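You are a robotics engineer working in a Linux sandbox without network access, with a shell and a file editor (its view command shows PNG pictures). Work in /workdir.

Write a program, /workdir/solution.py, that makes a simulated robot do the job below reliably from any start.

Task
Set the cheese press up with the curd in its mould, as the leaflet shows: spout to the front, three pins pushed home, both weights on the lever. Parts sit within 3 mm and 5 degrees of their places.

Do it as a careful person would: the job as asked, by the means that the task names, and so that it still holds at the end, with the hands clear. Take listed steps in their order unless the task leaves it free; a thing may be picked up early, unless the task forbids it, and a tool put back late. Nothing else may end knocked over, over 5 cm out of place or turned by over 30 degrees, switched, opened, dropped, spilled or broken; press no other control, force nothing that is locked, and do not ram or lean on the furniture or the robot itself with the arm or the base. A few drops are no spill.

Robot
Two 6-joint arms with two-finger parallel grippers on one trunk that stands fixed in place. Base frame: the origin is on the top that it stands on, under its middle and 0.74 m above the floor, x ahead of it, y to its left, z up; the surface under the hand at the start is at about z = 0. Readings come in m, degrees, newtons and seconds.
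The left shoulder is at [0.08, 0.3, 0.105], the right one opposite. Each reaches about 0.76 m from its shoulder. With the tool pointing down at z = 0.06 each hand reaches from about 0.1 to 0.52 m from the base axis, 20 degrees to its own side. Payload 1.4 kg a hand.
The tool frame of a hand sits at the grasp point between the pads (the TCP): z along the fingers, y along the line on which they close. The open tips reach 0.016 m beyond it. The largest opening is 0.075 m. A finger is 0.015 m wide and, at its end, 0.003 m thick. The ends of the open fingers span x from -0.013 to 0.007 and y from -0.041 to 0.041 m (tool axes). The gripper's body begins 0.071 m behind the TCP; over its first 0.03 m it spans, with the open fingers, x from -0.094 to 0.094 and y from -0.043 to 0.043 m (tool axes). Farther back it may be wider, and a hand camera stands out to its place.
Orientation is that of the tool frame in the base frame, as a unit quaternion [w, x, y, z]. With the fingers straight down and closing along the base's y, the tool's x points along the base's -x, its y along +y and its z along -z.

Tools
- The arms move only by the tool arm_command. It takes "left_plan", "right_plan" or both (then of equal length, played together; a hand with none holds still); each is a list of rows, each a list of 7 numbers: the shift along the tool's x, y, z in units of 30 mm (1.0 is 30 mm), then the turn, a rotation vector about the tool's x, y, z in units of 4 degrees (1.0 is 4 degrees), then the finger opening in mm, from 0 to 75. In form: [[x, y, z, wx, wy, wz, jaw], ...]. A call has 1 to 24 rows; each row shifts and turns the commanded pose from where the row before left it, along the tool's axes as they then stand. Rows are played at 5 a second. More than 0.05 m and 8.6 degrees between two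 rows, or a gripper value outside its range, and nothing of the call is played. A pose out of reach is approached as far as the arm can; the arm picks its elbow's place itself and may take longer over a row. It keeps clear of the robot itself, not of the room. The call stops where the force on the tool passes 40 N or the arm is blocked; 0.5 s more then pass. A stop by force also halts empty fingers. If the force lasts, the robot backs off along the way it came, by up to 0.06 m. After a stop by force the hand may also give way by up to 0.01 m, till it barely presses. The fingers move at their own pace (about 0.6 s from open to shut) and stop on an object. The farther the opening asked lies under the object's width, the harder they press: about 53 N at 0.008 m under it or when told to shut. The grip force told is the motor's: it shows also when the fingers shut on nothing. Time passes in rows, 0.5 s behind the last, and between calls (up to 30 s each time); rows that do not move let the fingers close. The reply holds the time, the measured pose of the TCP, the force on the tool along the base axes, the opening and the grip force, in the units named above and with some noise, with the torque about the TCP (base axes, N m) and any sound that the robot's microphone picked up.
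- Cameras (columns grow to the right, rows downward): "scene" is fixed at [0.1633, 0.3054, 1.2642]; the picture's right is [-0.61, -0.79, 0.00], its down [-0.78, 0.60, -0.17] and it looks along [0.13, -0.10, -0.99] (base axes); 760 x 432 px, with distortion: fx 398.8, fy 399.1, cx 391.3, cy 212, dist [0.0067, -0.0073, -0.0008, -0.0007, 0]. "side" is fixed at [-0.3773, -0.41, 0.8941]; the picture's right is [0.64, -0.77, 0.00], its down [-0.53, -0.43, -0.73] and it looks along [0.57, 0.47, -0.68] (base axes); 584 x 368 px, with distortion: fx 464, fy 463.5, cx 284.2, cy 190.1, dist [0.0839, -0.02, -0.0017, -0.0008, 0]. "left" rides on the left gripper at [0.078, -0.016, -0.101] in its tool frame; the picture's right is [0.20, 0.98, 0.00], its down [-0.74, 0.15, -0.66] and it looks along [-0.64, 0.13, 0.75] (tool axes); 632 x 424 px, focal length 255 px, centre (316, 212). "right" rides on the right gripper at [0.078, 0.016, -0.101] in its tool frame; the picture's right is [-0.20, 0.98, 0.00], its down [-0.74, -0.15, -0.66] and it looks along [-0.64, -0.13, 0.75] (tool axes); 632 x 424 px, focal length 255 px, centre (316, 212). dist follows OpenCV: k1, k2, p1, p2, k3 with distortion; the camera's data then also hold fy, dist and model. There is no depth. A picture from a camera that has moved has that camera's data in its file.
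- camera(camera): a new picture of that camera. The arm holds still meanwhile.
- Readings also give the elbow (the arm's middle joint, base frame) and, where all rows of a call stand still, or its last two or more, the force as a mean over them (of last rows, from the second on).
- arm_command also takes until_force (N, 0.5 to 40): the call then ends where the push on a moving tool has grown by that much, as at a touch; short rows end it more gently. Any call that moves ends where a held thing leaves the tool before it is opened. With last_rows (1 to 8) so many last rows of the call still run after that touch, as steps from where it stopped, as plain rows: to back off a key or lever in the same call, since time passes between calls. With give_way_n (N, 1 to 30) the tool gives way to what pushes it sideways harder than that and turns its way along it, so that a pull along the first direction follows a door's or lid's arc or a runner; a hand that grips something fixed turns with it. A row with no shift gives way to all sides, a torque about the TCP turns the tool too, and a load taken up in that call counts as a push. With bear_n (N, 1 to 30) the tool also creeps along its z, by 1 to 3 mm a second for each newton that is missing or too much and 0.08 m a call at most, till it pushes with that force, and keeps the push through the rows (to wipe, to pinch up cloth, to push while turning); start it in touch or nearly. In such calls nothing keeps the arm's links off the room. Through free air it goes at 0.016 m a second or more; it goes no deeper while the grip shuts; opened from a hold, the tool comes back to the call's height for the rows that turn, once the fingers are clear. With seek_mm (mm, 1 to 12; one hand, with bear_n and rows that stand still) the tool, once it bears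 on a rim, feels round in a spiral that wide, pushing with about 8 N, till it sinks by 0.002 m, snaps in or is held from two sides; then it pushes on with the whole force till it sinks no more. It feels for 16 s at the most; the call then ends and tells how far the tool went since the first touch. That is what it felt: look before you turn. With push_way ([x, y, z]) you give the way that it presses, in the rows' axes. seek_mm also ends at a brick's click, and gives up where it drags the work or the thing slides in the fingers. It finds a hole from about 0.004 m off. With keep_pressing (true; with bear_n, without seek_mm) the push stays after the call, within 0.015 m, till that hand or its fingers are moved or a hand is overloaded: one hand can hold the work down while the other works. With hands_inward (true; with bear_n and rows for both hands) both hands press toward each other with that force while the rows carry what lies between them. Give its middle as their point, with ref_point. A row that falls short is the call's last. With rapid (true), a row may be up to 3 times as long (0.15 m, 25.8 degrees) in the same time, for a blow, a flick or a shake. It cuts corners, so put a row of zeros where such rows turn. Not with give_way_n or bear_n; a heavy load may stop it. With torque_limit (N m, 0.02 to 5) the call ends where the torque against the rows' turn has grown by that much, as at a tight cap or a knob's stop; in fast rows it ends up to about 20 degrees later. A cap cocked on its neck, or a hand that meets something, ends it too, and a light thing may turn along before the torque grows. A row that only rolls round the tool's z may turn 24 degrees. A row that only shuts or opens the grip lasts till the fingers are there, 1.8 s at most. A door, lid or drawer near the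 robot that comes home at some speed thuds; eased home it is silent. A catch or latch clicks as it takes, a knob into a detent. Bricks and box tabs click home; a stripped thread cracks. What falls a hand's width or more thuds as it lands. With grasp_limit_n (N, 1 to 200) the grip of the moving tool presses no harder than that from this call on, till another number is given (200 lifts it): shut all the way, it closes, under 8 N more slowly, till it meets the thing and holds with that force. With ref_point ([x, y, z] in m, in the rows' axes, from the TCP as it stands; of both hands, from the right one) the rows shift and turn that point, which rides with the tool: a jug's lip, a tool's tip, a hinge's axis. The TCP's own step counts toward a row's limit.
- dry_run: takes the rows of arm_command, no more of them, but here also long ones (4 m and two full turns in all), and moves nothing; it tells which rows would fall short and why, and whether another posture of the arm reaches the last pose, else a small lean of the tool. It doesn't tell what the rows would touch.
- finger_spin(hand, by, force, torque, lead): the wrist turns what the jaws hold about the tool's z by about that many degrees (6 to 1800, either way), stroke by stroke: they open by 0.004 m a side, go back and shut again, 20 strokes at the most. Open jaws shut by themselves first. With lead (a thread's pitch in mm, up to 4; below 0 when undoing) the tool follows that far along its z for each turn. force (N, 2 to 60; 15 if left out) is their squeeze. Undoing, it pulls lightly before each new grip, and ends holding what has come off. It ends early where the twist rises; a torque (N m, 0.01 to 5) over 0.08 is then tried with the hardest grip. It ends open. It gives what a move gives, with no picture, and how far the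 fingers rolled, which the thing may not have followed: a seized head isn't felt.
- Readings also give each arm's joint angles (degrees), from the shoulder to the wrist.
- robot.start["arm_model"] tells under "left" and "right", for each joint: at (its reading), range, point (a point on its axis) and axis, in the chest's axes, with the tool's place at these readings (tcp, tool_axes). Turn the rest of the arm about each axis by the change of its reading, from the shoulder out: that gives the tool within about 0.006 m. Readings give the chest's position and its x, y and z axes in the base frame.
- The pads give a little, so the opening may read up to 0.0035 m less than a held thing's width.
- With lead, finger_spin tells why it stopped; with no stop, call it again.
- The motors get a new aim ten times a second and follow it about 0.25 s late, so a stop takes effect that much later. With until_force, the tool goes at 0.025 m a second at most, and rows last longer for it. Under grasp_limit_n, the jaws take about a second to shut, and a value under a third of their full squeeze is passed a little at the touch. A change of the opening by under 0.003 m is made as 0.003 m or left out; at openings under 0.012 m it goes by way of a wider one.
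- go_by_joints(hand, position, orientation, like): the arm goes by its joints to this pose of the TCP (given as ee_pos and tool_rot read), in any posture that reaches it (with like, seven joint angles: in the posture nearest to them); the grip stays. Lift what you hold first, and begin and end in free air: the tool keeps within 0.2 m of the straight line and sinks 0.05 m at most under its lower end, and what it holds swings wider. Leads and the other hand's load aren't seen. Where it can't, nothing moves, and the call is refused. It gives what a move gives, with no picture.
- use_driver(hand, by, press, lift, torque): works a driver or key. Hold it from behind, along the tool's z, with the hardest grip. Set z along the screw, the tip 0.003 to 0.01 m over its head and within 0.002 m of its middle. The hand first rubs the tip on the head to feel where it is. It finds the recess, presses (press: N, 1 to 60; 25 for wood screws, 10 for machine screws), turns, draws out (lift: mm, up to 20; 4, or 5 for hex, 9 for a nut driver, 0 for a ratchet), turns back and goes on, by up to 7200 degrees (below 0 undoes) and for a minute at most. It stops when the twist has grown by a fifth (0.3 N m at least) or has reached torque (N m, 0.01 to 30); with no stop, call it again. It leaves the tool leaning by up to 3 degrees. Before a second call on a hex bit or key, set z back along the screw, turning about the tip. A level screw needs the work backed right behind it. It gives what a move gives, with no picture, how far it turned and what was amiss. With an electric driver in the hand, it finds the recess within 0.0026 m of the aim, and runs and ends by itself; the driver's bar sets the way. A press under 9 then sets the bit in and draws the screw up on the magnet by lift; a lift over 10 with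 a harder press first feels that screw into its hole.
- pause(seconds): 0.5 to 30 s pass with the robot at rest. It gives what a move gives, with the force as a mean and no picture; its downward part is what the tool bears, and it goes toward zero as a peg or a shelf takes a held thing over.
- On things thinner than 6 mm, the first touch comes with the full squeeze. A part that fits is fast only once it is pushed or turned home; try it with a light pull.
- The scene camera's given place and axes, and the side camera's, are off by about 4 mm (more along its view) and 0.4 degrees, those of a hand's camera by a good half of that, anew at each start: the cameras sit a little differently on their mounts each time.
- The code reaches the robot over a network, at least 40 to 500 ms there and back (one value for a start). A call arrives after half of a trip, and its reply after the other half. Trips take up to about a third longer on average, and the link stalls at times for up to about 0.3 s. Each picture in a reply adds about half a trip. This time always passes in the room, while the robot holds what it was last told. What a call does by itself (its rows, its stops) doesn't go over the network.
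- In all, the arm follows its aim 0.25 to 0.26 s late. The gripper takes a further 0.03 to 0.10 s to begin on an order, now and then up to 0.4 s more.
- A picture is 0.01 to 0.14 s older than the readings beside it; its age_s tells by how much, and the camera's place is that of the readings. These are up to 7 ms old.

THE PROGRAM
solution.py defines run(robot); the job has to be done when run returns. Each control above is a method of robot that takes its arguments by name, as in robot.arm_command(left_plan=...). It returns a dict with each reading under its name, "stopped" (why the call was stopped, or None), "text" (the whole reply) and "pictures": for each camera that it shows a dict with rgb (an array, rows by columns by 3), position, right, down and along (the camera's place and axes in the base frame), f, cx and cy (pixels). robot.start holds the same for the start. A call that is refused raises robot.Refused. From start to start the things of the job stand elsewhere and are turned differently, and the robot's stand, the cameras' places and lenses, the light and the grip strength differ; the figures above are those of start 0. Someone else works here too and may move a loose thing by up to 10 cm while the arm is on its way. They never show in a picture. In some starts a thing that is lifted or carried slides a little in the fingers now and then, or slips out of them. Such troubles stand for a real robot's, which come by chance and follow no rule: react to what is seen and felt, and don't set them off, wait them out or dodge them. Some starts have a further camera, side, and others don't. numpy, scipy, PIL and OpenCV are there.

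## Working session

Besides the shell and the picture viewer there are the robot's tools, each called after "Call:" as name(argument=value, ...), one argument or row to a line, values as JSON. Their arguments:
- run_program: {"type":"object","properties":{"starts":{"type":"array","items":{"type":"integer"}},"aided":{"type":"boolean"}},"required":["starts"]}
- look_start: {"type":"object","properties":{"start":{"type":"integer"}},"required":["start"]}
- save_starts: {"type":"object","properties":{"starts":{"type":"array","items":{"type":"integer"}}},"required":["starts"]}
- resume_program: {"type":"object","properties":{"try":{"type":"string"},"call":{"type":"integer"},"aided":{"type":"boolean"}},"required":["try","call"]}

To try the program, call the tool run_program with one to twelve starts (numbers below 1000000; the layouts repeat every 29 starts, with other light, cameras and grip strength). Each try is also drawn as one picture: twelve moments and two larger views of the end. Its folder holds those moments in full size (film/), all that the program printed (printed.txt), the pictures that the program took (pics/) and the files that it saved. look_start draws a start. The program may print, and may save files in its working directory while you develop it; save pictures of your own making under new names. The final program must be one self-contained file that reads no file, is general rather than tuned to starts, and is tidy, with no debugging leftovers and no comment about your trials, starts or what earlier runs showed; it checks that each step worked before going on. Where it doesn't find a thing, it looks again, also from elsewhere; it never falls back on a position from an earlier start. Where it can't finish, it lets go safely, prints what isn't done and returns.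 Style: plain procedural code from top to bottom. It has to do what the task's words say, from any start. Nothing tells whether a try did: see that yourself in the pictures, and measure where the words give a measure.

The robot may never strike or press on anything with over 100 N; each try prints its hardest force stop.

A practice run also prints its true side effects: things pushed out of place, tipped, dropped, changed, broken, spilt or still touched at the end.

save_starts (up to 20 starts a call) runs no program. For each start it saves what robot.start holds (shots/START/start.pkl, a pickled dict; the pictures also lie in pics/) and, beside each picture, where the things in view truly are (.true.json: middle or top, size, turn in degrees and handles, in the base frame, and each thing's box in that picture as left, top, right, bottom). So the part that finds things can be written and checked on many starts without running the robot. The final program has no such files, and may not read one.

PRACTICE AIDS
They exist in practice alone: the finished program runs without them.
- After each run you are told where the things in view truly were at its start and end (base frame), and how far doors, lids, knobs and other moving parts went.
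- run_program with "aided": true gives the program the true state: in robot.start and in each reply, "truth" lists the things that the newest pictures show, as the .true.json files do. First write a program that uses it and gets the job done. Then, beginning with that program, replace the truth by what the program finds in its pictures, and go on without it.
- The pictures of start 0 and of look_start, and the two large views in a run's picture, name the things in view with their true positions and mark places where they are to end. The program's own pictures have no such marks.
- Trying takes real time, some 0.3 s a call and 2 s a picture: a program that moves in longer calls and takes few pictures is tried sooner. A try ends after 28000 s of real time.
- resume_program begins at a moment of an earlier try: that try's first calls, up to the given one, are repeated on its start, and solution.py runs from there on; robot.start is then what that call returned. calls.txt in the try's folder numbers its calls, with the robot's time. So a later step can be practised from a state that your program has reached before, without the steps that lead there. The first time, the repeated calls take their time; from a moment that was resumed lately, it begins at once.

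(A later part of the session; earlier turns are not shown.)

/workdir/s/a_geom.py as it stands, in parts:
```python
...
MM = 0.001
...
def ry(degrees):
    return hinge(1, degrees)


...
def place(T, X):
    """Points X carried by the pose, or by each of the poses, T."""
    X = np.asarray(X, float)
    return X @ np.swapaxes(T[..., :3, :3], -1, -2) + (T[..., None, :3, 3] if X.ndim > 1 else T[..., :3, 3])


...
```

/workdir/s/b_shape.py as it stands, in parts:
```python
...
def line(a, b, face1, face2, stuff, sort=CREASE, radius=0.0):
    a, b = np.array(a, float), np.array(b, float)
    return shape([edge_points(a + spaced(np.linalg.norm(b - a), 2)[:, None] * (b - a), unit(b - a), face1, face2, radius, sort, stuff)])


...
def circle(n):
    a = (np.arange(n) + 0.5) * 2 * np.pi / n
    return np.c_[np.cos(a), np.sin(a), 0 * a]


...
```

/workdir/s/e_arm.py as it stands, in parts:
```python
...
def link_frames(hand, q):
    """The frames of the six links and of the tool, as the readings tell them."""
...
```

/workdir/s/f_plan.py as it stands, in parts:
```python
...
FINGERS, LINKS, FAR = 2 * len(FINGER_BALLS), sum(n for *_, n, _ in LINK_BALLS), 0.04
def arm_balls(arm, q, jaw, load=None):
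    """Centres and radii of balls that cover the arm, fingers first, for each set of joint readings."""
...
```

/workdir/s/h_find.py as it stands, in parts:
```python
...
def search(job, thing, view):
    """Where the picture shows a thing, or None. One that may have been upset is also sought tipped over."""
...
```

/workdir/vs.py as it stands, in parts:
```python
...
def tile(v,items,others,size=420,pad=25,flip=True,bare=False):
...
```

```bash
cd /workdir; cat s/k_seat.py s/c_parts.py
```

```text
# ---------------------------------------------------------------- setting a part in its seat

MEETS = {'lever': (0, PIVOT_Y, PIVOT_Z), 'pin': (25, 0, 0), 'beam': (0, 0, 12), 'tray': (-30, 0, 9)}


def look_at_base(job, step, arms, lasting):
    """A picture from each hand measures its arm against the press and against the part that is to be met; gives the views."""
    looks = [(arm, hand_view(job, arm)) for arm in arms]
    views = [view for arm, view in looks if sight(job, arm, view, lasting=lasting and arm is arms[0]) or arm is arms[0] or step['onto']]
    if step['onto']:
        base = job['parts'][step['onto']]
        fit, T = measure(job, base, views, *play_of(base))
        log('onto', fit['share'], fit['count'], offset(T, base['T']) * SHOW, verr(base, T))
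        for view in views: snap(job, view, [(base, T)])
        if fit['share'] > 0.5:
            base['T'] = T
        for arm, view in looks * (len(arms) > 1):
            sight_part(job, arm, view, base)
    return views


def look_at_seat(job, arm, step, pushing=False):
    """Measures the seat and the part in the hand. Where the other hand watches, its picture counts too."""
    look_in_hand(job, arm, look_at_base(job, step, [arm] + [other(job, arm)] * job['watched'], not pushing))


def play_of(part):
    """How a seated part can still move, as arguments of measure."""
    if part['kind'] == 'lever':
        return loose(1.5, (1, 0.7, 0.7)), (7, 4, 3), place(part['T'], MM * np.array([0, PIVOT_Y, PIVOT_Z]))
    return loose((1, 1, 0.3), (0.1, 0.1, 0.5)), (7, 4, 3)


def seat_errors(job, arm, step):
    return off_way(job, step, pose_of(job, arm['holds']))


def tool_goal(job, arm, step, mm):
    return along(job, step, mm) @ arm['turn'] @ inv(arm['grip'])


def aim_at(job, arm, step, mm, step_length=0.004, aside=(0, 0, 0)):
    """Moves the aim to where a free part would stand so far before its seat."""
    goal = joints_for(arm, at(*aside) @ tool_goal(job, arm, step, mm)) + arm['slack']
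    if np.isnan(goal).any():
        raise Setback('the seat of the %s is out of reach' % step['name'])
    return play(job, arm, paced(arm['hand'], np.array([arm['aim'], goal]), step_length))


def lead_error(job, arm, step):
    """How far (mm) the held part is off its way, mainly at the end that goes in first."""
    P, seat = pose_of(job, arm['holds']), along(job, step, 0)
    aside = off_way(job, step, P)[1]
    if step['kind'] not in ('pin', 'lever'):
        return aside
    tip = MM * np.array((39, 0, 0) if step['kind'] == 'pin' else (0, 136, 10))
    return max(np.linalg.norm((place(P, tip) - place(seat, tip))[[1, 2] if step['kind'] == 'pin' else [0]]) / MM, aside / 3)


def line_up(job, arm, step, mm, within, tries=4):
    """Corrects and looks until the part is seen to stand in line with its seat. Play in the joints shows only in pictures."""
    for _ in range(tries):
        if seat_errors(job, arm, step)[1] > 16:
            raise Setback('the %s has shifted in the fingers' % step['name'])
        for _ in range(4):
            glide(job, arm, tool_goal(job, arm, step, mm))
            if lead_error(job, arm, step) < 0.7 * within and abs(seat_errors(job, arm, step)[0] - mm) < 1:
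                break
        look_at_seat(job, arm, step)
        log('line up', *seat_errors(job, arm, step), lead_error(job, arm, step))
        if lead_error(job, arm, step) < within:
            break
    arm['slack'] = arm['aim'] - joints_for(arm, tool_goal(job, arm, step, seat_errors(job, arm, step)[0]))


def feed(job, arm, step, end, lead, aside=(0, 0, 0)):
    """Moves the part on its way until it is so many millimetres before the seat, or the aim has the given lead on it."""
    depth = mark = seat_errors(job, arm, step)[0]
    for _ in range(24):
        mark = max(mark - 10, end) if mark > end else mark - max(depth - end, 1)
        mark = max(mark, depth - max(lead, 10 * (mark >= end)) - 1)
        stopped = aim_at(job, arm, step, mark, aside=aside)['stopped']
        depth, off = seat_errors(job, arm, step)
        log('feed', mark, depth, off, offset(tool(arm), tool_goal(job, arm, step, depth)) * SHOW, arm['force'], stopped)
        if depth < end + 0.8 or stopped or depth - mark > lead or np.linalg.norm(arm['force']) > 28 or (off > 5 and gentle(arm)):
            break
    return depth


def feel_around(job, arm, step, lead):
    """Keeps a part that is stuck pressed on, while the aim circles ever wider round the way until the part slips in.
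    The lever has a slot to find, so it only sways."""
    stuck, way = seat_errors(job, arm, step)[0], step['way']
    across = np.cross(way, (0, 1, 0)) if step['kind'] != 'lever' else np.array([1.0, 0, 0])
    angles, radii = np.radians(np.arange(48) * 30.0), np.linspace(2, 7, 48)
    shifts = radii[:, None] * (np.outer(np.cos(angles), -across) + np.outer(np.sin(angles), (0, step['kind'] != 'lever', 0)))
    goals = joints_for(arm, pose(shifts * MM) @ tool_goal(job, arm, step, stuck - lead)) + arm['slack']
    for rows in np.split(goals, 12):
        if np.isnan(rows).any() or play(job, arm, rows)['stopped'] or seat_errors(job, arm, step)[0] < stuck - 2.2:
            break
    log('felt', stuck, *seat_errors(job, arm, step), np.flatnonzero((goals == rows[0]).all(1))[0], arm['force'])


def enter(job, arm, step, entry):
    """Gets the part through an opening on its way."""
    firm = step['kind'] in ('pin', 'plunger', 'beam', 'lever')
    inside = max(entry - (9 if firm else 7), step['stop'] - 1)
    for attempt in range(4):
        line_up(job, arm, step, entry + 2.5, {'tray': 1.3, 'pin': 0.9}.get(step['kind'], 0.7) * 0.85 ** attempt)
        if feed(job, arm, step, inside, step['lead']) > inside + 2 and firm:
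            feel_around(job, arm, step, 0.5 * step['lead'] + 1.5)
            feed(job, arm, step, inside, step['lead'])
        look_at_seat(job, arm, step, True)
        depth, aside = seat_errors(job, arm, step)
        log('entered', depth, aside)
        if depth < (entry + inside) / 2 and (aside < 4 or not gentle(arm)):
            return
        aim_at(job, arm, step, entry + 4)
    raise Setback('the %s does not go in' % step['name'])


def push_home(job, arm, step):
    """Presses a pin in ever harder until it is seen to be home."""
    for lead, near in ((9, 1.2), (16, 2.5), (24, 3), (32, 3)):
        if feed(job, arm, step, -3, lead) > 4:
            feel_around(job, arm, step, 0.7 * lead)
            feed(job, arm, step, -3, lead)
        look_at_seat(job, arm, step, True)
        depth = seat_errors(job, arm, step)[0]
        log('pushed', lead, depth, job['sound'])
        if depth < near or np.linalg.norm(arm['force']) > 28:
            return


def watch(job, arm, step):
    """Takes the other hand to where it sees the held part meet its seat."""
    thing = arm['holds']
    ahead = arm_blocks(dict(arm, q=joints_for(arm, tool_goal(job, arm, step, step['stop']))))
    spot = place(pose_of(job, thing), MM * np.array(MEETS.get(step['kind'], (0, 0, 0))))
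    job['watched'] = view_from(job, other(job, arm), [thing, job['parts'].get(step['onto'], job['press'])], spot, ahead)


def insert(job, arm, step):
    """Moves the held part from before its seat into it."""
    look_at_seat(job, arm, step)
    watch(job, arm, step)
    look_at_seat(job, arm, step)
    entries = [entry for entry in step['entries'] if entry - 7 < seat_errors(job, arm, step)[0]]
    for entry in entries:
        if entry != entries[0]:
            feed(job, arm, step, entry + 4, step['lead'])
        enter(job, arm, step, entry)
    if step['kind'] == 'pin':
        push_home(job, arm, step)
    elif step['kind'] == 'lever':
        feed(job, arm, step, 2, step['lead'])
        line_up(job, arm, step, 0, 1.5, 2)
        aim_at(job, arm, step, 0, aside=(0, 0, -3))
        return
    elif step['kind'] == 'weight':
        askew = place(inv(job['press']['T']), seat_of(job, step)[:3, 3])[0] / MM
        feed(job, arm, step, step['stop'], step['lead'], (-askew, 0, 0))
        return
    else:
        if not entries:
            line_up(job, arm, step, seat_errors(job, arm, step)[0] + 1.5, 1.5, 2)
        feed(job, arm, step, step['stop'] - (step['stop'] == 0), step['lead'])
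    aim_at(job, arm, step, seat_errors(job, arm, step)[0])


def set_part(job, arm, step):
    thing, P = arm['holds'], pose_of(job, arm['holds'])
    job['watched'], arm['slack'] = False, arm['aim'] - arm['q']
    if on_its_way(job, step, P):
        arm['turn'] = nearest_turn(job, step, P)
    else:
        arm['turn'] = seat_turn(job, arm, step)[1]
        park(job, other(job, arm))
        travel(job, arm, joints_for(arm, tool_goal(job, arm, step, hover(step))))
    insert(job, arm, step)
    look_at_seat(job, arm, step, True)
    log('release', *seat_errors(job, arm, step))
    let_go(job, arm)
    return [arm] + [other(job, arm)] * job['watched']


def back_out(job, arm, step):
    """Draws a held part back out of the way to its seat."""
    P = pose_of(job, arm['holds'])
    if on_its_way(job, step, P):
        glide(job, arm, pose(job['press']['T'][:3, :3] @ step['way'] * (hover(step) + 10 - off_way(job, step, P)[0]) * MM) @ tool(arm), 0.006)


def misfit(job, step, P):
    """By how many millimetres and degrees a part at P is out of its seat."""
    K, seat = KINDS[step['kind']], seat_of(job, step) @ nearest_turn(job, step, P)
    middle = K['balls'][:, :3].mean(0)
    angle = apart(P, seat)[1] if len(K['turns']) < 3 else np.degrees(np.arccos(min(P[:3, 2] @ seat[:3, 2], 1)))
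    return np.linalg.norm(place(P, middle) - place(seat, middle)) / MM, angle


def yellowness(view, mould, radii, height):
    """How yellow the picture is on some rings of the mould, as far as they show."""
    X = place(mould['T'], MM * np.vstack([circle(48) * r + height * UP for r in radii]))
    uv = pixels(view, place(inv(view['T']), X[~hidden(view['T'][:3, 3], X, shifted(KINDS['mould']['shape'], mould['T'])['solids'] + view['arms'])]))
    u, v = uv[((uv >= 0) & (uv < view['size'])).all(1)].astype(int).T
    return np.median(view['lab'][v, u, 2] / (view['lab'][v, u, 0] + 16)) if len(u) > 8 else np.nan


def curd_has_sunk(view, mould):
    """Whether the curd's colour shows down in the mould, and no longer at its mouth."""
    outside, mouth, inside = (yellowness(view, mould, *rings) for rings in (((33.5,), 66), ((29,), 72), ((6, 14, 22), 58)))
    log('sunk', outside, mouth, inside)
    return inside - outside > 0.07 and mouth < (inside + outside) / 2


def find_in_seat(job, step, thing, arms):
    """The pose at which these hands see a part in its seat or on the way to it, or None.
    It is taken to be guided by its seat, unless the pictures show much more of it somewhere else."""
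    views, middle = look_at_base(job, step, arms, True), KINDS[step['kind']]['balls'][:, :3].mean(0)
    if step['kind'] == 'curd' and any(curd_has_sunk(view, job['parts']['mould']) for view in views):
        return seat_of(job, step)
    along_way = np.abs(step['way'])
    guided = loose(0.7 + 1.8 * along_way, 0.7 + (7 if step['kind'] == 'pin' else 1) * along_way)
    tries, found = [(0, guided, 1.15), (0, loose(2.5, 2), 1)] + [(depth, loose(2.5, 6), 0.95) for depth in np.arange(7, step['entries'][0] + 4, 7)], []
    for depth, basis, favour in tries:
        start = pose(step['way'] * depth * MM) @ seat_of(job, step)
        fit, T = measure(job, thing, views, basis, (12, 5, 3), place(start, middle), start)
        found.append((favour * fit['share'] * (fit['count'] >= 12 and on_its_way(job, step, T)), T))
        if max(share for share, _ in found) > 0.9:
            break
    share, T = max(found, key=lambda f: f[0])
    log('seated', step['name'], np.array([f[0] for f in found[:4]]) * 100, *misfit(job, step, T), verr(thing, T))
    for view in views: snap(job, view, [(thing, T)])
    return T if share > 0.55 else None


# ---------------------------------------------------------------- the things of the job (sizes in millimetres)

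POST_Y, BASE_TOP, SHOULDER, LOW_HOLE, HIGH_HOLE = 100.2, 22.0, 140.0, 152.3, 205.6
PIVOT_Y, PIVOT_Z, PEG_Y, PEG_SEAT = 114.0, 13.1, -121.1, 14.3
DOWN = pose(R=np.diag([-1.0, 1.0, -1.0]))
SPOUT = shifted(join(drum(6.8, 54, 82, METAL, OUTLINE, 1), rim(5.8, 82, 1, -1, BLACK)), at(0, 0, 10) @ ry(-90))


def press_shape():
    S = [box(-67, 67, -139.6, 139.6, 0, BASE_TOP, WOOD, radius=2), cross_hole(12.5, POST_Y, HIGH_HOLE, 4.1)]
    for s in (1, -1):
        S += [box(-22.6, 22.6, s * POST_Y - 17.7, s * POST_Y + 17.7, 17, SHOULDER, WOOD, radius=1.5), cross_hole(12.5, s * POST_Y, LOW_HOLE, 4.1),
              hull(slab(7.6 * s, 12.5 * s, 88.4, 112, 138) + slab(7.6 * s, 12.5 * s, 88.4, 112, 222.3) + slab(7.6 * s, 10.7 * s, 90.2, 110.2, 225), WOOD)]
        for u in (1, -1):
            S += [shifted(drum(3.9, 20, 30.5, WOOD), at(42.9 * u, 42.9 * s, 0)), shifted(rim(3.5, 22.8, 1, 1, ANY), at(54.1 * u, 127.3 * s, 0))]
    return join(*S, hull(slab(-12.5, 12.5, -112, -88.4, 138) + slab(-12.5, 12.5, -112, -88.4, 170.5) + slab(-10.7, 10.7, -110.2, -90.2, 173.2), WOOD),
                shape(solids=[solid(slab(-12.5, 12.5, 87, 113.4, 138) + slab(-12.5, 12.5, 87, 113.4, 191))]),
                block(-12.5, 12.5, -112, -88.4, 138, 173.2), block(-12.5, 12.5, 88.4, 112, 138, 225))


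def tray_shape():
    inside = [rim(r, z, 1, out, METAL, NOOK) for r, z, out in ((52.9, 4.5, -1), (34, 4.5, -1), (34, 8.6, -1), (36.1, 8.6, 1))]
    return join(tube(52.9, 56, 3.9, 18, METAL), *inside, SPOUT, dict(drum(56, 0, 3.9, METAL), edges=np.zeros((0, 15))), block(-56, 56, -56, 56, 0, 18, 56))


def beam_shape():
    S = [box(-23, 23, -130, 130, 0, 24, WOOD, CREASE)]
    for z, up in ((24, 1), (0, -1)):
        S.append(rim(8.25, z, up, -1, WOOD))
        sides = join(line((13.6, -12.7, z), (13.6, 12.7, z), up * UP, (-1, 0, 0), WOOD), line((-13.6, 12.7, z), (13.6, 12.7, z), up * UP, (0, -1, 0), WOOD))
        S += [shifted(sides, at(0, y, 0) @ rz(turn)) for y in (POST_Y, -POST_Y) for turn in (0, 180)]
    return join(*S, cross_hole(23, POST_Y, 12, 4.1), cross_hole(23, -POST_Y, 12, 4.1))


def lever_shape():
    body = hull([(x, y, z) for x in (-7, 7) for y, z in ((136, 0), (136, 27.5), (93.7, 27.5), (-136, 10.5), (-136, 0))], WOOD, CREASE)
    body['edges'] = body['edges'][np.sum(body['edges'][:, 6:9] * body['edges'][:, 9:12], 1) < 0.9]
    peg = join(drum(3.55, 13, 54.6, ANY, OUTLINE, 1.5), drum(12, 11.1, PEG_SEAT, ANY))
    return join(body, cross_hole(7, PIVOT_Y, PIVOT_Z, 4.15), shifted(peg, at(0, PEG_Y, 0)), *[block(-7, 7, y, y + 68, 0, z) for y, z in ((68, 27.5), (0, 25), (-68, 20), (-136, 15))])


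def leaflet_shape():
    sheet = hull([(x, y, z) for y in (-212, 212) for x, z in ((-94, 0), (-92, 0), (57, 262), (59, 262))], PALE)
    return join(sheet, shifted(block(0, 40, -212, 212, 0, 303), at(-94, 0, 0) @ ry(30)), block(0, 97, -212, 212, 0, 160))


def pinches(spots, z, width, leans, frame=np.eye(4), floor=3.0, cost=0.0, best_lean=20):
    """Grips at these spots along the frame's x: closing along its y, leaning about that, with the tips above the floor.
    Each is the tool's pose, the width between the pads and a cost."""
    out = []
    for x in spots:
        for lean in leans:
            c, s = np.cos(np.radians(lean)), np.sin(np.radians(lean))
            height = max(z, floor + 5 * c + max(7 * s, -6 * s))
            out.append((frame @ at(x, 0, height) @ ry(-lean) @ DOWN @ at(0, 0, -11), width, cost + (x / 130) ** 2 + ((lean - best_lean) / 110) ** 2))
    return out


def flat_pinches(spots, thickness):
    """Grips on a long part's top and bottom faces, with the tool level. They can be taken only in the air."""
    return [grip for y in spots for side in (90, -90) for roll in (90, -90)
            for grip in pinches([0], -2, thickness, range(-45, 46, 15), at(0, y, thickness / 2) @ rz(side) @ rx(roll), -99, (y / 200) ** 2, 0)]


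def filling(form):
    """Balls (x, y, z, radius) that fill a shape's blocks."""
    balls = []
    for B, half, corner in form['blocks']:
        r = min(half.min(), 12 * MM)
        steps = [np.linspace(r - h, h - r, int(np.ceil((h - r) / max(r, 7 * MM) * 1.1)) + 1) for h in half]
        P = np.stack(np.meshgrid(*steps), -1).reshape(-1, 3)
        if corner:
            P[:, :2] *= np.minimum(1, (corner - r) / np.maximum(np.linalg.norm(P[:, :2], axis=1), 1e-9))[:, None]
        balls.append(np.c_[place(B, P), np.full(len(P), 1.15 * r)])
    return np.vstack(balls)


def kind(form, turns=(0,), grips=(), squeeze=200, rests=(np.eye(4),)):
    """A sort of thing: its shape, the turns that leave it the same, its grips, how hard it may be squeezed (N) and how it can lie."""
    poses, widths, costs = (np.array([grip[k] for grip in grips], float) for k in range(3))
    return {'shape': form, 'balls': filling(form), 'turns': rz(np.array(turns, float)), 'rests': rests,
            'grips': poses, 'widths': widths, 'costs': costs, 'squeeze': squeeze}


def catalogue():
    round_, leans, steep, upright = range(0, 360, 15), range(-40, 51, 5), (-60, -50, -40, 50, 60), np.eye(4)
    by_rim = [grip for a in range(0, 360, 15) if abs(a - 90) > 35 for turn in (0, 180)
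              for grip in pinches([0], 0, 3, range(-10, 41, 10), rz(a) @ at(0, 54.4, 0) @ rz(turn) @ at(-4, 0, 0), 6.5)]
    by_head = [grip for turn in (0, 180) for grip in pinches([0], 0, 16, range(-30, 36, 5), at(-27, 0, 0) @ rz(turn), -5.5, best_lean=0)]
    beam_grips = pinches(range(-90, 91, 15), 10, 46, leans, rz(90), 4) + flat_pinches((-50, -25, 25, 50), 24)
    lever_grips = [grip for turn in (90, -90) for grip in pinches(range(-75, 76, 15), 11, 14, leans, rz(turn), 3)] + flat_pinches((50, 62), 25)
    pin = join(box(-39, -11.5, -7.9, 7.9, -7.8, 7.8, RED, CREASE, 1), shifted(drum(3.95, -13, 39, WOOD, OUTLINE, 2.5), ry(90)))
    return {
        'press': kind(press_shape()),
        'tray': kind(tray_shape(), grips=by_rim),
        'mould': kind(tube(29.5, 33, 0, 78, PALE, OUTLINE, 1.1), round_, pinches([0], 52, 66, [*range(-10, 46, 5), *steep]), 20, (upright, at(-39, 0, 33) @ ry(90))),
        'curd': kind(drum(28.2, 0, 58, CREAM, OUTLINE, 4.2), round_, pinches([0], 45, 58, [*range(0, 41, 5), *steep]), 5.2,
                     (upright, at(0, 0, 6), at(-29, 0, 28.2) @ ry(90))),
        'follower': kind(join(drum(29.1, 0, 9.8, GREEN, CREASE, 0.6), drum(13.9, 9, 34, GREEN, OUTLINE, 1.5)), round_, pinches([0], 24, 28, range(-10, 46, 5))),
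        'beam': kind(beam_shape(), (0, 180), beam_grips, rests=(upright, at(-12, 0, 23) @ ry(90))),
        'pin': kind(pin, grips=by_head, rests=(at(0, 0, 8),)),
        'plunger': kind(join(drum(20, 58.4, 74, WOOD, OUTLINE, 1.6), drum(7.9, 0, 62, WOOD, OUTLINE, 3)), round_,
                        pinches([0], 63, 40, [*range(-10, 50, 5), *steep, 70, 80, -70, -80], floor=56), rests=(upright, at(-40, 0, 7.1) @ ry(77.7))),
        'lever': kind(lever_shape(), grips=lever_grips, rests=(upright, *[at(-13 * s, 0, 9.6) @ rx(-1.1) @ ry(90 * s) for s in (1, -1)])),
        'weight': kind(join(drum(26, 0, 17, BLACK, OUTLINE, 0.9), rim(4.8, 17, 1, -1, BLACK)), round_, pinches([0], 0, 52, range(-10, 51, 5), floor=2.5)),
        'leaflet': kind(leaflet_shape()),
        'plunger stand': kind(box(-28, 28, -28, 28, 0, 26, DARK), (0, 90, 180, 270)),
        'curd stand': kind(drum(40, 0, 6, PALE, OUTLINE), round_),
    }


def leaflet_step(name, sort, seat, entries, way=UP, onto=None, stop=0.0, lead=3.0):
    """A part goes to its seat on the press, or on the part of an earlier step. It comes from the given way, meets
    openings at the entries and is let go at the stop (both in mm before the seat). The arm is soft, so it presses
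    the harder the farther its aim runs ahead of the part: the lead (mm) is the most that this may be."""
    return {'name': name, 'kind': sort, 'seat': seat, 'entries': entries, 'way': np.array(way, float), 'onto': onto, 'stop': stop, 'lead': lead}


KINDS = catalogue()
FRONT, RIGHT = (-1, 0, 0), (0, -1, 0)
LEAFLET = [
    leaflet_step('tray', 'tray', at(0, 0, BASE_TOP), (9,)),
    leaflet_step('mould', 'mould', at(0, 0, 4), (4.6,), onto='tray'),
    leaflet_step('curd', 'curd', at(0, 0, 0), (78, 62), onto='mould', stop=45),
    leaflet_step('follower', 'follower', at(0, 0, 58), (20,), onto='mould', stop=2),
    leaflet_step('beam', 'beam', at(0, 0, SHOULDER), (85, 33)),
    leaflet_step('left pin', 'pin', at(-11.5, POST_Y, LOW_HOLE - SHOULDER), (50.5,), FRONT, 'beam', lead=9),
    leaflet_step('right pin', 'pin', at(-11.5, -POST_Y, LOW_HOLE - SHOULDER), (50.5,), FRONT, 'beam', lead=9),
    leaflet_step('plunger', 'plunger', at(0, 0, -22), (46,), onto='beam', stop=1.5),
    leaflet_step('lever', 'lever', at(0, POST_Y - PIVOT_Y, HIGH_HOLE - PIVOT_Z), (34,), RIGHT, lead=5),
    leaflet_step('lever pin', 'pin', at(-1, POST_Y, HIGH_HOLE), (50.5,), FRONT, lead=9),
    leaflet_step('first weight', 'weight', at(0, PEG_Y, PEG_SEAT), (41,), onto='lever', stop=1.5),
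    leaflet_step('second weight', 'weight', at(0, PEG_Y, PEG_SEAT + 17), (24,), onto='lever', stop=1.5),
]
```

```bash
cd /workdir; cat dev.py dbg.py mk.sh sm.sh; cat /tmp/x.py; python3 -c "
import pickle
d=pickle.load(open('runs/032_start3/dry.pkl','rb'))
print(len(d))
for h,Q,t in d[:4]: print(h,Q[0].round(),Q[-1].round(),t[:600]);print()
"
```

```text
MODE='dev'
import glob,pickle,json,time,sys,os
for f in sorted(glob.glob('/workdir/s/*.py')): exec(compile(open(f).read(),f,'exec'))
np.set_printoptions(precision=3,suppress=True,linewidth=170)
def load_truth(s):
    d={}
    for c in('scene','side','left','right'):
        p=f'/workdir/shots/{s}/pics/000_{c}.true.json'
        if os.path.exists(p):
            tr=json.load(open(p)); tr=tr if isinstance(tr,list) else tr['things']
            for t in tr: d[(t['name'],tuple(t['centre']))]=t
    return list(d.values())
def true_things(tr):
    out=[]
    for t in tr:
        n=t['name']; k=n if n in KINDS else n.split()[-1]
        if k not in KINDS: continue
        c=np.array(t['centre']);c[2]=t['foot_top_z'][0]; a=t['yaw']
        T=pose(t['centre'])@rz(a+90) if k=='pin' else pose(c)@rz(a+90)@at(13,0,0) if k=='tray' else pose(c)@rz(a+90)
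        out.append({'kind':k,'T':T,'state':'loose'})
    return out
YP={s:y for y,ss in {.2206:(10,12,20,22,23),.1706:(7,27),.1206:(0,5,6,9,13,15,18,26),.0706:(4,17,19),.0206:(3,8,16,25),-.0794:(11,14,21,28),-.1794:(1,24),-.2794:(2,)}.items() for s in ss}
def draw(view,forms,rgb,s=2,im=None,col=(0,255,0),blockers=()):
    if im is None: im=cv2.resize((255*(rgb[...,::-1]/255.)**0.7).astype(np.uint8),None,fx=s,fy=s,interpolation=cv2.INTER_CUBIC)
    for f in forms:
        pr=probe(view,view['T'],f,list(blockers)+view['arms'],2)
        if pr is None: continue
        for p in pr['uv']: cv2.circle(im,tuple(((p+0.5)*s*16-8).astype(int)),int(16*max(1,s/3)),col,-1,cv2.LINE_AA,4)
    return im
def rpose(r,h):
    w,x,y,z=r[h+'_tool_rot']; return pose(r[h+'_ee_pos'],Rotation.from_quat([x,y,z,w]).as_matrix())
def start_of(s): return pickle.load(open(f'/workdir/shots/{s}/start.pkl','rb'))
exec(open('/workdir/dbg.py').read())
def loadall(p):
    f=open(p,'rb'); D=[]
    while True:
        try: D.append(pickle.load(f))
        except EOFError: return D
def jac(h,q):
    fr=link_frames(h,q)[6]; return np.stack([offset(link_frames(h,q+1e-3*np.eye(6)[j])[6],fr)/np.radians(1e-3) for j in range(6)],1)
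def scat(x,y,title,size=250,c=None):
    im=np.full((size,size,3),255,np.uint8); (x0,x1),(y0,y1)=np.nanpercentile(x,[0.5,99.5]),np.nanpercentile(y,[1,99]); c=np.arange(len(x))/len(x) if c is None else c
    for a,b,k in zip(x,y,c):
        if np.isfinite(a+b): cv2.circle(im,(int((a-x0)/(x1-x0)*(size-10)+5),int(size-5-(b-y0)/(y1-y0)*(size-30))),2,(int(255*(1-k)),60,int(255*k)),-1)
    cv2.putText(im,'%s x%.1f..%.1f y%.2f..%.2f'%(title,x0,x1,y0,y1),(2,12),0,0.38,(0,0,0),1); cv2.rectangle(im,(0,0),(size-1,size-1),(0,0,0)); return im
import pickle
np.set_printoptions(precision=2,suppress=True,linewidth=200)
SHOW=np.array([1e3,1e3,1e3,57.3,57.3,57.3])
LOG=open('log.txt','w') if 'dev' not in globals().get('MODE','') else None
def log(*a):
    s=' '.join(('%.2f'%x if isinstance(x,float) else '['+' '.join('%.1f'%y for y in x.ravel())+']' if isinstance(x,np.ndarray) else str(x)) for x in a)
    print(s,file=LOG,flush=True)
SNAPS=[]
def snap(job,view,items):
    SNAPS.append(1); d={k:v for k,v in view.items() if k!='lab'}
    d['rgb']=(cv2.cvtColor(view['lab'],cv2.COLOR_Lab2RGB)*255).astype(np.uint8) if 'rgb' not in view else view['rgb']
    pickle.dump((d,[(t['kind'],T) for t,T in items],[(t['kind'],pose_of(job,t)) for t in job['things'] if t['T'] is not None and not any(t is u for u,_ in items)]),open('snap%03d.pkl'%len(SNAPS),'wb')); log('   snap',len(SNAPS))
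_make_view=make_view
def make_view(p): return dict(_make_view(p),rgb=p['rgb'])
_route=route
def route(job,arm,goal,m):
    p=_route(job,arm,goal,m)
    if LOG: pickle.dump((CALLS[0],strip(job),arm['hand'],goal,p),open('route.pkl','ab'))
    return p
TRUTH={}
CALLS=[0]; CMD={}; STEP=['']
class Spy:
    def __init__(s,r):
        s.r=r; s.Refused=r.Refused; s.start=r.start
        for h in SIDE: CMD[h]=read_pose(r.start,h)
    def __getattr__(s,n):
        def f(**k):
            CALLS[0]+=1
            out=getattr(s.r,n)(**k)
            if out.get('truth') and n=='camera': TRUTH['now']=out['truth']
            if n=='arm_command':
                for h in SIDE:
                    if h+'_plan' in k:
                        for r in k[h+'_plan']: CMD[h]=CMD[h]@pose(np.array(r[:3])*0.03,Rotation.from_rotvec(np.radians(np.array(r[3:6])*4)).as_matrix())
                        P=read_pose(out,h); d,a=apart(P,CMD[h])
                        pickle.dump((CALLS[0],STEP[0],h,len(k[h+'_plan']),solve_joints(h,CMD[h]),solve_joints(h,P),out[h+'_contact_force'],out[h+'_ft_torque'],out['stopped']),open('k.pkl','ab'))
                        odd=[l for l in out['text'].split('\n') if ':' not in l[:22]]
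                        if out['stopped'] or a>9 or 'short' in out['text'] or 'reach' in out['text']: log('ODD call',CALLS[0],h,d*1e3,a,solve_joints(h,P),' '.join(odd)[:260])
                        if out['stopped']: CMD[h]=P
            return out
        return f
def strip(job): return {k:v for k,v in job.items() if k not in('robot','arms')}|{'arms':{h:dict(a,lens={k:v for k,v in a['lens'].items() if k not in('lab','rgb','maps')}) for h,a in job['arms'].items()}}
def keep(job,step):
    STEP[0]=step['name']; log('call',CALLS[0]); pickle.dump((strip(job),CALLS[0],dict(CMD)),open('job_%s.pkl'%step['name'].replace(' ','_'),'wb'))
MID={'tray':(-13,0,9),'mould':(0,0,39),'curd':(0,0,29),'follower':(0,0,17),'beam':(0,0,12),'pin':(0,0,0),'plunger':(0,0,37),'lever':(0,0,27.5),'weight':(0,0,8.5)}
def verr(thing,T):
    k=thing['kind']; p=place(T,np.array(MID[k])*MM); c=[t for t in TRUTH.get('now',[]) if t['name'].split()[-1]==k]
    if not c: return ''
    t=min(c,key=lambda t:np.linalg.norm(p-t['centre'])); a=(np.degrees(np.arctan2(T[1,0],T[0,0]))-t['yaw']-90+90)%180-90
    return 'E['+' '.join('%.1f'%x for x in (p-t['centre'])*1e3)+(' y%.1f]'%a if len(KINDS[k]['turns'])<3 else ']')
#!/bin/sh
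cd /workdir; cat s/*.py dbg.py "$@" > solution.py; python3 -c "import ast;ast.parse(open('solution.py').read())"
#!/bin/sh
# sm.sh run : one-line-per-event summary of each try
for d in /workdir/runs/$1*; do echo "## $(basename $d) calls $(wc -l < $d/calls.txt)"; awk '/^=====/{s=$2" "$3} /^SETBACK|^ODD|^SOUND|^gone/{print "  ["s"] " substr($0,1,150)} /^felt/{f++} /^entered/{e++} /^stop /{st=st" "s} END{print "  entered",e,"felt",f,"stops:",st}' $d/log.txt | uniq -c | head -${2:-14}; tail -1 $d/printed.txt | cut -c1-200; done
def run(robot):
    import re
    job=new_job(Spy(robot)); rng=np.random.default_rng(0); out=[]
    for t in job['things'][:2]: t['T']=search(job,t,fixed_view(job,robot.start['pictures']['scene']))
    job['fixtures']+=block(-2000, 2000, -2000, 2000, 0, 90)['blocks']
    for arm in job['arms'].values(): park(job,arm)
    for hand in ('left','right'):
        arm=job['arms'][hand]
        for q0 in ([55,0,85,50,90,0],[50,-35,135,20,90,0]):
            travel(job,arm,np.array(q0,float))
            for i in range(260):
                while True:
                    p=np.array([rng.uniform(-0.08,0.22),SIDE[hand]*rng.uniform(-0.25,0.33),rng.uniform(0.015,0.12)])
                    q=solve_joints(hand,pose(p)@rz(rng.uniform(0,360))@rx(rng.uniform(0,50))@rz(rng.uniform(0,360))@DOWN)
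                    if joint_room(q[None])[0]>2 and abs(q[0]-50)<80: break
                Q=np.linspace(solve_joints(hand,CMD[hand]),q,25); T=link_frames(hand,Q)[6]; steps=inv(T[:-1])@T[1:]
                rows=np.c_[steps[:,:3,3]/0.03,np.degrees(rotvec(steps))/4,np.full(24,45)]
                try: text=robot.dry_run(**{hand+'_plan':rows.tolist()})['text']
                except robot.Refused as e: text='refused '+str(e)
                out.append((hand,Q,text))
        park(job,arm)
    pickle.dump(out,open('dry.pkl','wb'))
1040
left [55.  0. 85. 50. 90. -0.] [88. 45. 79. 82. 68.  0.] left hand would fall short: row 19, 20, 21, 22, 23, 24 (row 19: the arm would meet the robot's body; short by 0.012 m and 3.0 degrees; no clear posture reaches the last pose from here)

left [55.  0. 85. 50. 90. -0.] [ 84.   9. 117.  46. 115.  93.] every row is in reach

left [55.  0. 85. 50. 90. -0.] [ 94.  29.  86.  74.  97. -81.] left hand would fall short: row 23, 24 (row 23: the arm would meet the robot's body; short by 0.004 m and 2.0 degrees; no clear posture reaches the last pose from here; it does with the tool turned by [-1.0, 15.0, 2.0] degrees about the base axes)

left [55.  0. 85. 50. 90. -0.] [105. -18. 129.  75.  91. -17.] every row is in reach
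```

```bash
cd /workdir; export OMP_NUM_THREADS=1; cat > /tmp/a.py <<'E'
exec(open('dev.py').read())
import re,collections
d=pickle.load(open('runs/032_start3/dry.pkl','rb'))
print(collections.Counter(re.sub(r'[\d\.]+','',re.search(r'\(row \d+: ([^;)]*)',t).group(1)) if '(row' in t else t[:40] for h,Q,t in d))
good=[];bad=[]
for h,Q,t in d:
    m=re.search(r'\(row (\d+): ([^;)]*)',t)
    if not m:
        if 'every row' in t: good+= [(h,q) for q in Q[4::2]]
        continue
    r=int(m.group(1))
    good+=[(h,q) for q in Q[4:r][::-2]]
    bad.append((h,Q[r],m.group(2),Q[r-1]))
pickle.dump((good,bad),open('/tmp/gb.pkl','wb'))
def mk(h): return {'hand':h,'cal':np.zeros(21),'shift':np.eye(4)}
# picture: for bad: nearest ball to the axis ; plot x-z & x-y of balls nearest
rows=[]
for h,q,why,qp in bad:
    P,r=arm_balls(mk(h),q,45)
    dd=np.hypot(P[:,0]+0.0,P[:,1])-r
    i=np.argmin(dd); rows.append((why,h,i-FINGERS,*(P[i]*1e3).round(),r[i]*1e3,round(dd[i]*1e3),*q.round()))
for why in set(r[0] for r in rows):
    R=[r for r in rows if r[0]==why]; print(why,len(R))
    for r in R[::max(1,len(R)//28)]: print('  ',r[1][0],*[int(x) for x in r[2:]])
E
python3 /tmp/a.py
```

```text
Counter({'every row is in reach': 546, "the arm would meet the robot's body": 477, 'the arm would meet the other arm': 17})
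the arm would meet the robot's body 477
   l -34 36 -33 41 1 47 81 36 81 75 73 0
   l 8 9 -1 198 11 -2 92 -7 116 35 77 -24
   l 26 48 -7 339 37 11 92 26 84 78 89 -67
   l 28 22 -1 325 37 -15 97 8 106 49 93 36
   l 4 -1 -3 219 11 -8 91 -2 107 61 78 -27
   l 26 16 -21 338 37 -11 98 30 78 77 101 86
   l 22 -1 276 355 50 226 -21 -19 147 68 92 20
   l -1 44 108 144 11 106 87 -45 148 56 86 21
   l 14 58 181 193 19 171 20 -46 140 71 87 49
   l 33 21 9 150 34 -11 95 15 135 -14 112 -107
   l -1 50 27 100 11 46 86 -25 160 -5 100 -31
   l 14 117 126 116 19 153 32 17 133 76 93 61
   l 33 14 14 226 34 -14 97 11 116 72 114 -88
   l 29 19 3 195 40 -21 98 -5 136 38 131 53
   l 4 10 -19 198 11 10 92 1 108 51 89 -47
   r 13 15 18 177 11 13 90 6 105 56 93 32
   r -39 29 -8 156 11 19 88 8 102 64 90 7
   r 22 95 -68 259 50 67 81 54 42 85 88 51
   r 29 50 -103 211 40 75 93 -33 150 53 94 -104
   r 28 61 -7 254 37 24 90 10 120 15 64 -103
   r 3 123 -163 132 11 193 45 -23 140 69 90 -53
   r -42 39 -10 159 10 30 83 4 105 67 82 13
   r 18 6 -12 206 8 5 82 3 115 30 62 48
   r -35 19 -7 163 11 10 91 -9 121 60 88 6
   r -68 16 -31 88 1 34 77 -17 131 52 74 68
   r -35 18 -1 160 11 7 83 -8 125 44 73 -29
   r 27 60 -10 319 37 24 90 14 104 54 96 -78
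   r 29 17 -132 264 40 93 104 -40 139 74 90 24
   r -39 16 -20 178 11 14 90 -7 113 56 95 32
the arm would meet the other arm 17
   l 25 85 8 365 37 48 85 33 63 59 73 37
   l 25 85 15 373 37 49 85 32 62 52 78 -8
   l 24 83 3 329 37 46 86 47 50 76 83 102
   l 24 88 4 330 37 51 85 47 48 70 89 -2
   l 23 115 44 326 37 86 78 48 50 68 85 106
   l 25 73 11 359 37 37 87 32 69 47 87 7
   l 25 74 -1 360 37 37 87 36 60 64 94 91
   l 25 101 5 370 37 64 82 36 55 55 83 7
   l 25 77 1 362 37 40 87 36 60 63 99 -49
   l 24 84 1 327 37 47 85 47 48 72 86 -88
   r 24 94 -31 345 37 63 83 37 68 45 73 60
   r 25 52 -11 369 37 16 92 33 63 56 103 22
   r 24 103 -9 333 37 67 82 46 51 63 74 26
   r 25 82 11 353 37 46 86 39 57 66 112 62
   r 24 46 -2 327 37 9 93 46 53 75 83 -101
   r 24 45 10 299 37 9 93 48 64 57 113 -64
   r 24 39 12 304 37 4 94 49 58 69 91 14
```

```bash
cd /workdir; export OMP_NUM_THREADS=1; cat > /tmp/a.py <<'E'
exec(open('dev.py').read())
good,bad=pickle.load(open('/tmp/gb.pkl','rb'))
A={'hand':'left','cal':np.zeros(21),'shift':np.eye(4)}
G=np.array([q for h,q in good]); B=np.array([b[1] for b in bad if 'body' in b[2]])
P,r=arm_balls(A,G,45)
ims=[]
for z in (0.02,0.05,0.08,0.12,0.16,0.2,0.26,0.33):
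    im=np.full((400,300,3),255,np.uint8)
    f=lambda x,y:(int(150+x*1000),int(330-y*1000*1))
    PP=P.reshape(-1,3); rr=np.tile(r,len(P)); m=np.abs(PP[:,2]-z)<rr+0.008
    for p,k in zip(PP[m],rr[m]): cv2.circle(im,f(p[0],p[1]),int(1e3*np.sqrt(max(k*k-max(abs(p[2]-z)-0.008,0)**2,0))),(150,220,150),-1)
    for g in np.arange(-0.1,0.35,0.05):
        cv2.line(im,f(-1,g),f(1,g),(200,200,200)); cv2.line(im,f(g,-1),f(g,1),(200,200,200))
    cv2.circle(im,f(0,0),3,(0,0,255),-1); cv2.putText(im,str(z),(3,14),0,.5,(0,0,0)); ims.append(im)
cv2.imwrite('v/a.png',np.vstack([np.hstack(ims[:4]),np.hstack(ims[4:])]))
E
python3 /tmp/a.py
```

```text
(no output)
```

View /workdir/v/a.png

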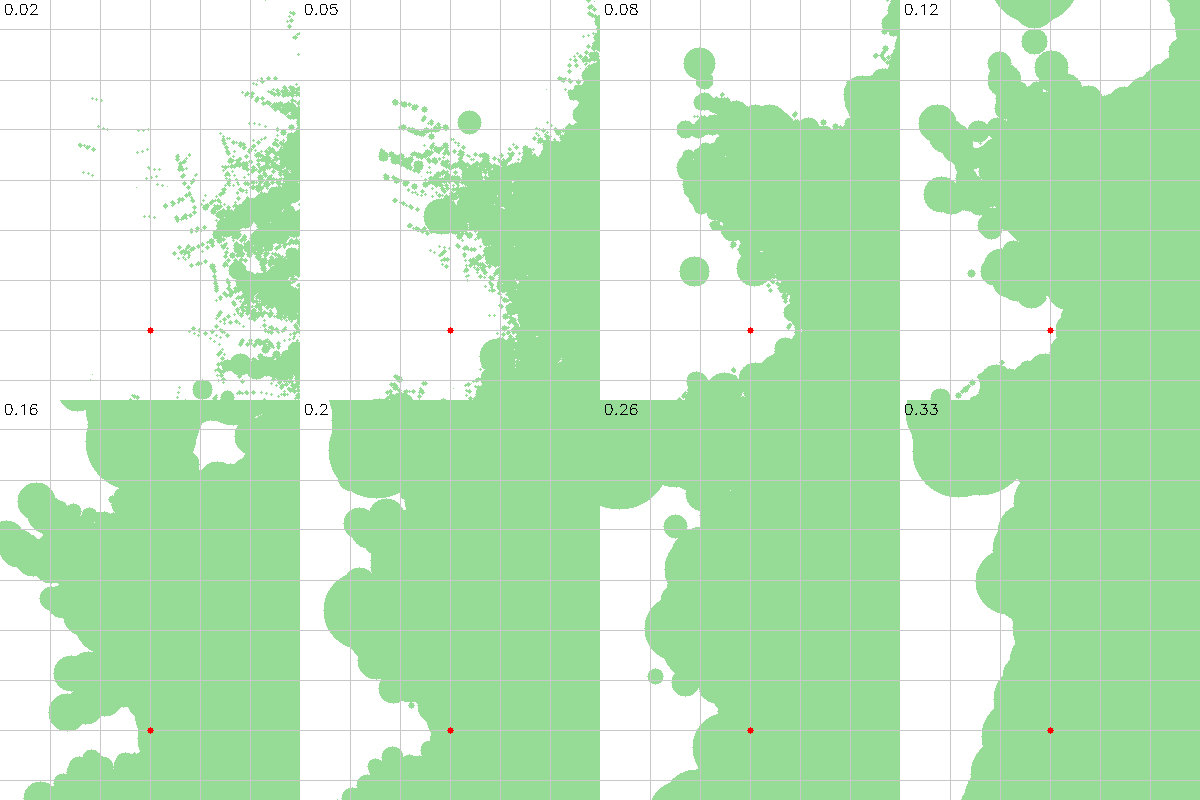

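```bash
cd /workdir; export OMP_NUM_THREADS=1; cat > /tmp/a.py <<'E'
exec(open('dev.py').read())
good,bad=pickle.load(open('/tmp/gb.pkl','rb'))
A={'hand':'left','cal':np.zeros(21),'shift':np.eye(4)}
G=np.array([q for h,q in good]); B=np.array([b[1] for b in bad if 'body' in b[2]])
def seg(P,a,b):
    d=b-a; t=np.clip(np.einsum('nmi,ni->nm',P-a[:,None],d)/(d*d).sum(1)[:,None],0,1); return np.linalg.norm(P-a[:,None]-t[...,None]*d[:,None],axis=2)
def feats(Q):
    P,r=arm_balls(A,Q,45); F=link_frames('left',Q); n=len(Q); c=lambda *v:np.tile(np.array(v)*MM,(n,1))
    H=P[:,:-LINKS]; rh=r[:-LINKS]; W=np.concatenate([H,P[:,-5:]],1); rw=np.r_[rh,r[-5:]]
    return np.stack([(seg(P,c(0,0,0),c(-20,0,80))-r).min(1),(seg(P,c(-20,0,80),c(-120,0,330))-r).min(1),(seg(P,c(60,-300,0),c(60,-300,130))-r).min(1),(seg(W,c(60,300,0),c(60,300,130))-rw).min(1),
      (seg(W,F[1][:,:3,3],F[2][:,:3,3])-rw).min(1),(seg(H,place(F[2],np.array([0.04,0,0.05])[None])[:,0],F[3][:,:3,3])-rh).min(1)],1)*1e3
g,b=feats(G),feats(B)
print(np.percentile(g,[0,0.1,0.5,2],axis=0))
lim=g.min(0)
ex=b<lim+6
print(ex.mean(0),ex.any(1).mean())
for q,f in list(zip(B[~ex.any(1)],b[~ex.any(1)]))[::5][:40]: print(q.round(),f.round(),(link_frames('left',q)[6][:3,3]*1e3).round())
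q=np.array([[80,26.5,90.7,20.4,75,-19.5]]);print(feats(q),link_frames('left',q)[6][0,:3,3])
E
python3 /tmp/a.py
```

```text
[[ 36.85   7.98  38.55  37.64  31.39  97.51]
 [ 45.74  29.22  63.56  49.35  38.22 101.95]
 [ 53.47  40.71  79.54  57.92  45.24 107.65]
 [ 67.08  53.68 112.83  72.18  59.89 115.58]]
[0.05 0.   0.   0.02 0.05 0.01] 0.12159329140461216
[81. 36. 81. 75. 73.  0.] [ 54.  72. 125. 254. 148. 125.] [ 64. -35.  46.]
[ 29. -52. 140.  71. 101.  57.] [200. 192. 464.  63.  55. 131.] [162. 238. 100.]
[ 87.   4. 112.  49.  84. -27.] [ 63.  61. 213. 188. 164. 129.] [ 76. -12.  73.]
[ 77.   5. 113.  55.  95.  69.] [ 70.  37. 248. 254. 224. 129.] [105.  -3.  67.]
[ 81.   3. 130.  70.  79.  32.] [ 91.  96. 279. 113. 104. 125.] [ 27. 163.  45.]
[ 90.   8. 108.  50.  92.  -3.] [ 55.  54. 213. 190. 160. 127.] [ 70. -18.  70.]
[ 87.  14. 100.  69.  85. -57.] [ 65.  50. 198. 244. 197. 129.] [97.  7. 76.]
[ 93.  -7. 106.  62.  90.  25.] [ 62.  39. 273. 197. 166. 127.] [ 23.  20. 151.]
[73. 40. 76. 43. 56. 14.] [119. 119.  95. 345. 238. 119.] [ 100. -180.   47.]
[ 95.  -5. 115.  38.  92. -26.] [ 67.  55. 225. 196. 178. 127.] [ 59. -38. 116.]
[ 91. -10. 116.  49.  86. -52.] [ 81.  51. 257. 208. 193. 129.] [ 79.  -4. 124.]
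[ 94.   8. 102.  57.  91. -37.] [ 62.  52. 198. 226. 186. 127.] [ 66. -31.  97.]
[87. 25. 81. 75. 96. 35.] [ 84.  38. 164. 284. 198. 129.] [ 70. -44.  95.]
[ 57. -46. 143.  69.  81. -63.] [197. 194. 436.  66.  53. 131.] [137. 205.  77.]
[84. 31. 81. 71. 97. 44.] [ 63.  34. 131. 312. 225. 129.] [ 90. -61.  53.]
[ 96.  13.  95.  60.  89. -38.] [ 57.  50. 185. 244. 194. 128.] [ 47. -48. 101.]
[ 33. -13. 138.  79.  80. -35.] [223. 223. 464.  45.  39. 128.] [109. 263.  64.]
[ 94.  -7. 110.  59.  90.   6.] [ 51.  45. 275. 160. 134. 128.] [ 35.  28. 130.]
[ 91.  -2. 137.  64.  92.  20.] [ 69.  63. 297.  76.  60. 128.] [ 48. 193.  23.]
[ 97.   4. 108.  70.  97. -77.] [ 64.  37. 248. 230. 204. 125.] [88. 29. 98.]
[ 87. -45. 148.  56.  86.  21.] [130. 126. 398.  50.  50. 127.] [ 41. 167.  56.]
[ 95. -23. 141.  46.  95.   5.] [ 67.  62. 335.  58.  42. 128.] [ 53. 116.  43.]
[ 31. -28. 143.  52. 107.  19.] [247. 247. 494.  51.  38. 129.] [211. 253.  49.]
[ 20. -46. 140.  71.  87.  49.] [208. 195. 466.  65.  56. 126.] [151. 220.  95.]
[ 82.   5. 116.  59.  84.  14.] [ 69.  69. 236. 154. 126. 127.] [68. 58. 54.]
[ 90.  -5. 117.  50.  95.  51.] [ 46.  46. 245. 235. 218. 129.] [42.  2. 97.]
[ 45. -11. 142.  63.  75.  68.] [139. 131. 388. 109.  90. 121.] [ 92. 152.  36.]
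[ 79.  -6. 143.  78.  52.  63.] [119. 119. 348.  79.  62. 107.] [-54. 192.  93.]
[ 80.  18. 100.  42.  65.  45.] [ 93.  36. 141. 308. 245. 117.] [  26. -101.   84.]
[ 89.  34.  83.  64.  77. -13.] [ 58.  64.  99. 261. 180. 128.] [ 43. -66.  26.]
[ 94.  -6. 118.  52. 102. -31.] [ 70.  48. 255. 161. 142. 124.] [98. 26. 97.]
[ 87. -19. 137.  39.  80.  -8.] [ 62.  53. 306.  89.  72. 128.] [47. 68. 59.]
[ 32.  17. 133.  76.  93.  61.] [170. 170. 410.  60.  75. 128.] [115. 230.  22.]
[104.  31.  93.  59. 139.  98.] [ 49.  37. 160. 346. 239. 124.] [ 58. -99.  29.]
[ 97. -13. 128.  22. 107.   2.] [ 62.  48. 247. 184. 165. 126.] [ 64. -36. 109.]
[ 86. -50. 157.  39. 120.  37.] [156. 156. 394.  80.  72. 131.] [133. 135.  50.]
[ 105.  -49.  153.   57.  101. -101.] [137. 136. 402.  79.  60. 122.] [ 92. 130.  64.]
[ -2. -35. 141.  75.  85.  17.] [259. 248. 527.  59.  39. 126.] [135. 275.  73.]
[ 92.  33.  78.  38.  86. -14.] [ 92.  92.  54. 353. 245. 128.] [  38. -202.   68.]
[ 97. -33. 146.  54.  96. -42.] [107. 106. 371.  76.  73. 126.] [ 89. 147.  49.]
[[154.53 156.01  87.9  361.35 253.53 128.6 ]] [ 0.12 -0.21  0.08]
```

```bash
cd /workdir; export OMP_NUM_THREADS=1; cat > /tmp/a.py <<'E'
exec(open('dev.py').read())
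from scipy.optimize import least_squares
good,bad=pickle.load(open('/tmp/gb.pkl','rb'))
A={'hand':'left','cal':np.zeros(21),'shift':np.eye(4)}
B=np.array([(b[1]+b[3])/2 for b in bad if 'body' in b[2]]); G=np.array([q for h,q in good])[::3]
def prep(Q):
    P,r=arm_balls(A,Q,45); F=link_frames('left',Q)
    U=np.einsum('nmi,nij->nmj',P-F[1][:,None,:3,3],F[1][:,:3,:3])
    return P*1e3,r*1e3,U*1e3
def bx(P,c,h,k):
    Q=np.abs(P-c)-h+(k,k,0)
    side=np.hypot(np.maximum(Q[...,0],0),np.maximum(Q[...,1],0))+np.minimum(Q[...,:2].max(-1),0)-k
    return np.hypot(np.maximum(side,0),np.maximum(Q[...,2],0))+np.minimum(np.maximum(side,Q[...,2]),0)
def D(p,X):
    P,r,U=X; own=np.r_[:len(r)-LINKS,len(r)-5:len(r)]
    foot=bx(P,np.array([p[0],0,0]),np.array([p[1],p[1],p[2]]),p[1])-r
    M=(P-(p[3],0,0))@ry(-p[4])[:3,:3]
    mast=np.hypot(M[...,0],M[...,1])-p[5]-r
    S=lambda P,y: bx(P,np.array([p[6],y,0]),np.array([p[7],p[8],p[9]]),p[10])
    up=bx(U[:,own],np.array([p[11],0,150]),np.array([p[12],p[13],150]),p[14])-r[own]
    return np.stack([foot.min(1),mast.min(1),(S(P,-300)-r).min(1),(S(P[:,own],300)-r[own]).min(1),up.min(1)],1)
XB,XG=prep(B),prep(G)
p0=np.array([0,60,80,0,20,50,60,70,70,130,40,0,55,55,30.])
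f=lambda p:np.r_[D(p,XB).min(1),np.minimum(D(p,XG).min(1),0),(p-p0)*0.1]
p=least_squares(f,p0,loss='soft_l1',f_scale=4,diff_step=1e-3,x_scale=10).x
print(p); d=D(p,XB); 
for k in range(5): m=d.argmin(1)==k; print(k,m.sum(),np.percentile(d[m,k],[5,25,50,75,95]) if m.any() else '')
print(np.percentile(D(p,XG).min(1),[0.1,0.5,1,2,5]))
print(D(p,prep(np.array([[80,26.5,90.7,20.4,75,-19.5],[70,-47,160,37,53,-42]]))))
E
python3 /tmp/a.py
```

```text
[  0.4   45.9   97.39  51.63  23.61  18.28  41.75  98.63  91.26 118.01 147.4   33.67  63.47 -10.22 -37.13]
0 166 [-13.54  -4.05   0.74   5.21  12.34]
1 139 [-11.95  -4.59   0.77   7.9   14.86]
2 21 [-18.13   1.11  10.78  22.29  34.51]
3 49 [-11.43  -3.16  -0.87   2.2   15.25]
4 102 [-9.06 -3.16  1.83  6.43 18.5 ]
[-13.39  -7.51  -5.18  -1.46   5.29]
[[ 91.01 101.24  22.91 285.96 153.26]
 [ 65.9   80.42 297.65  -9.32  -7.9 ]]
```

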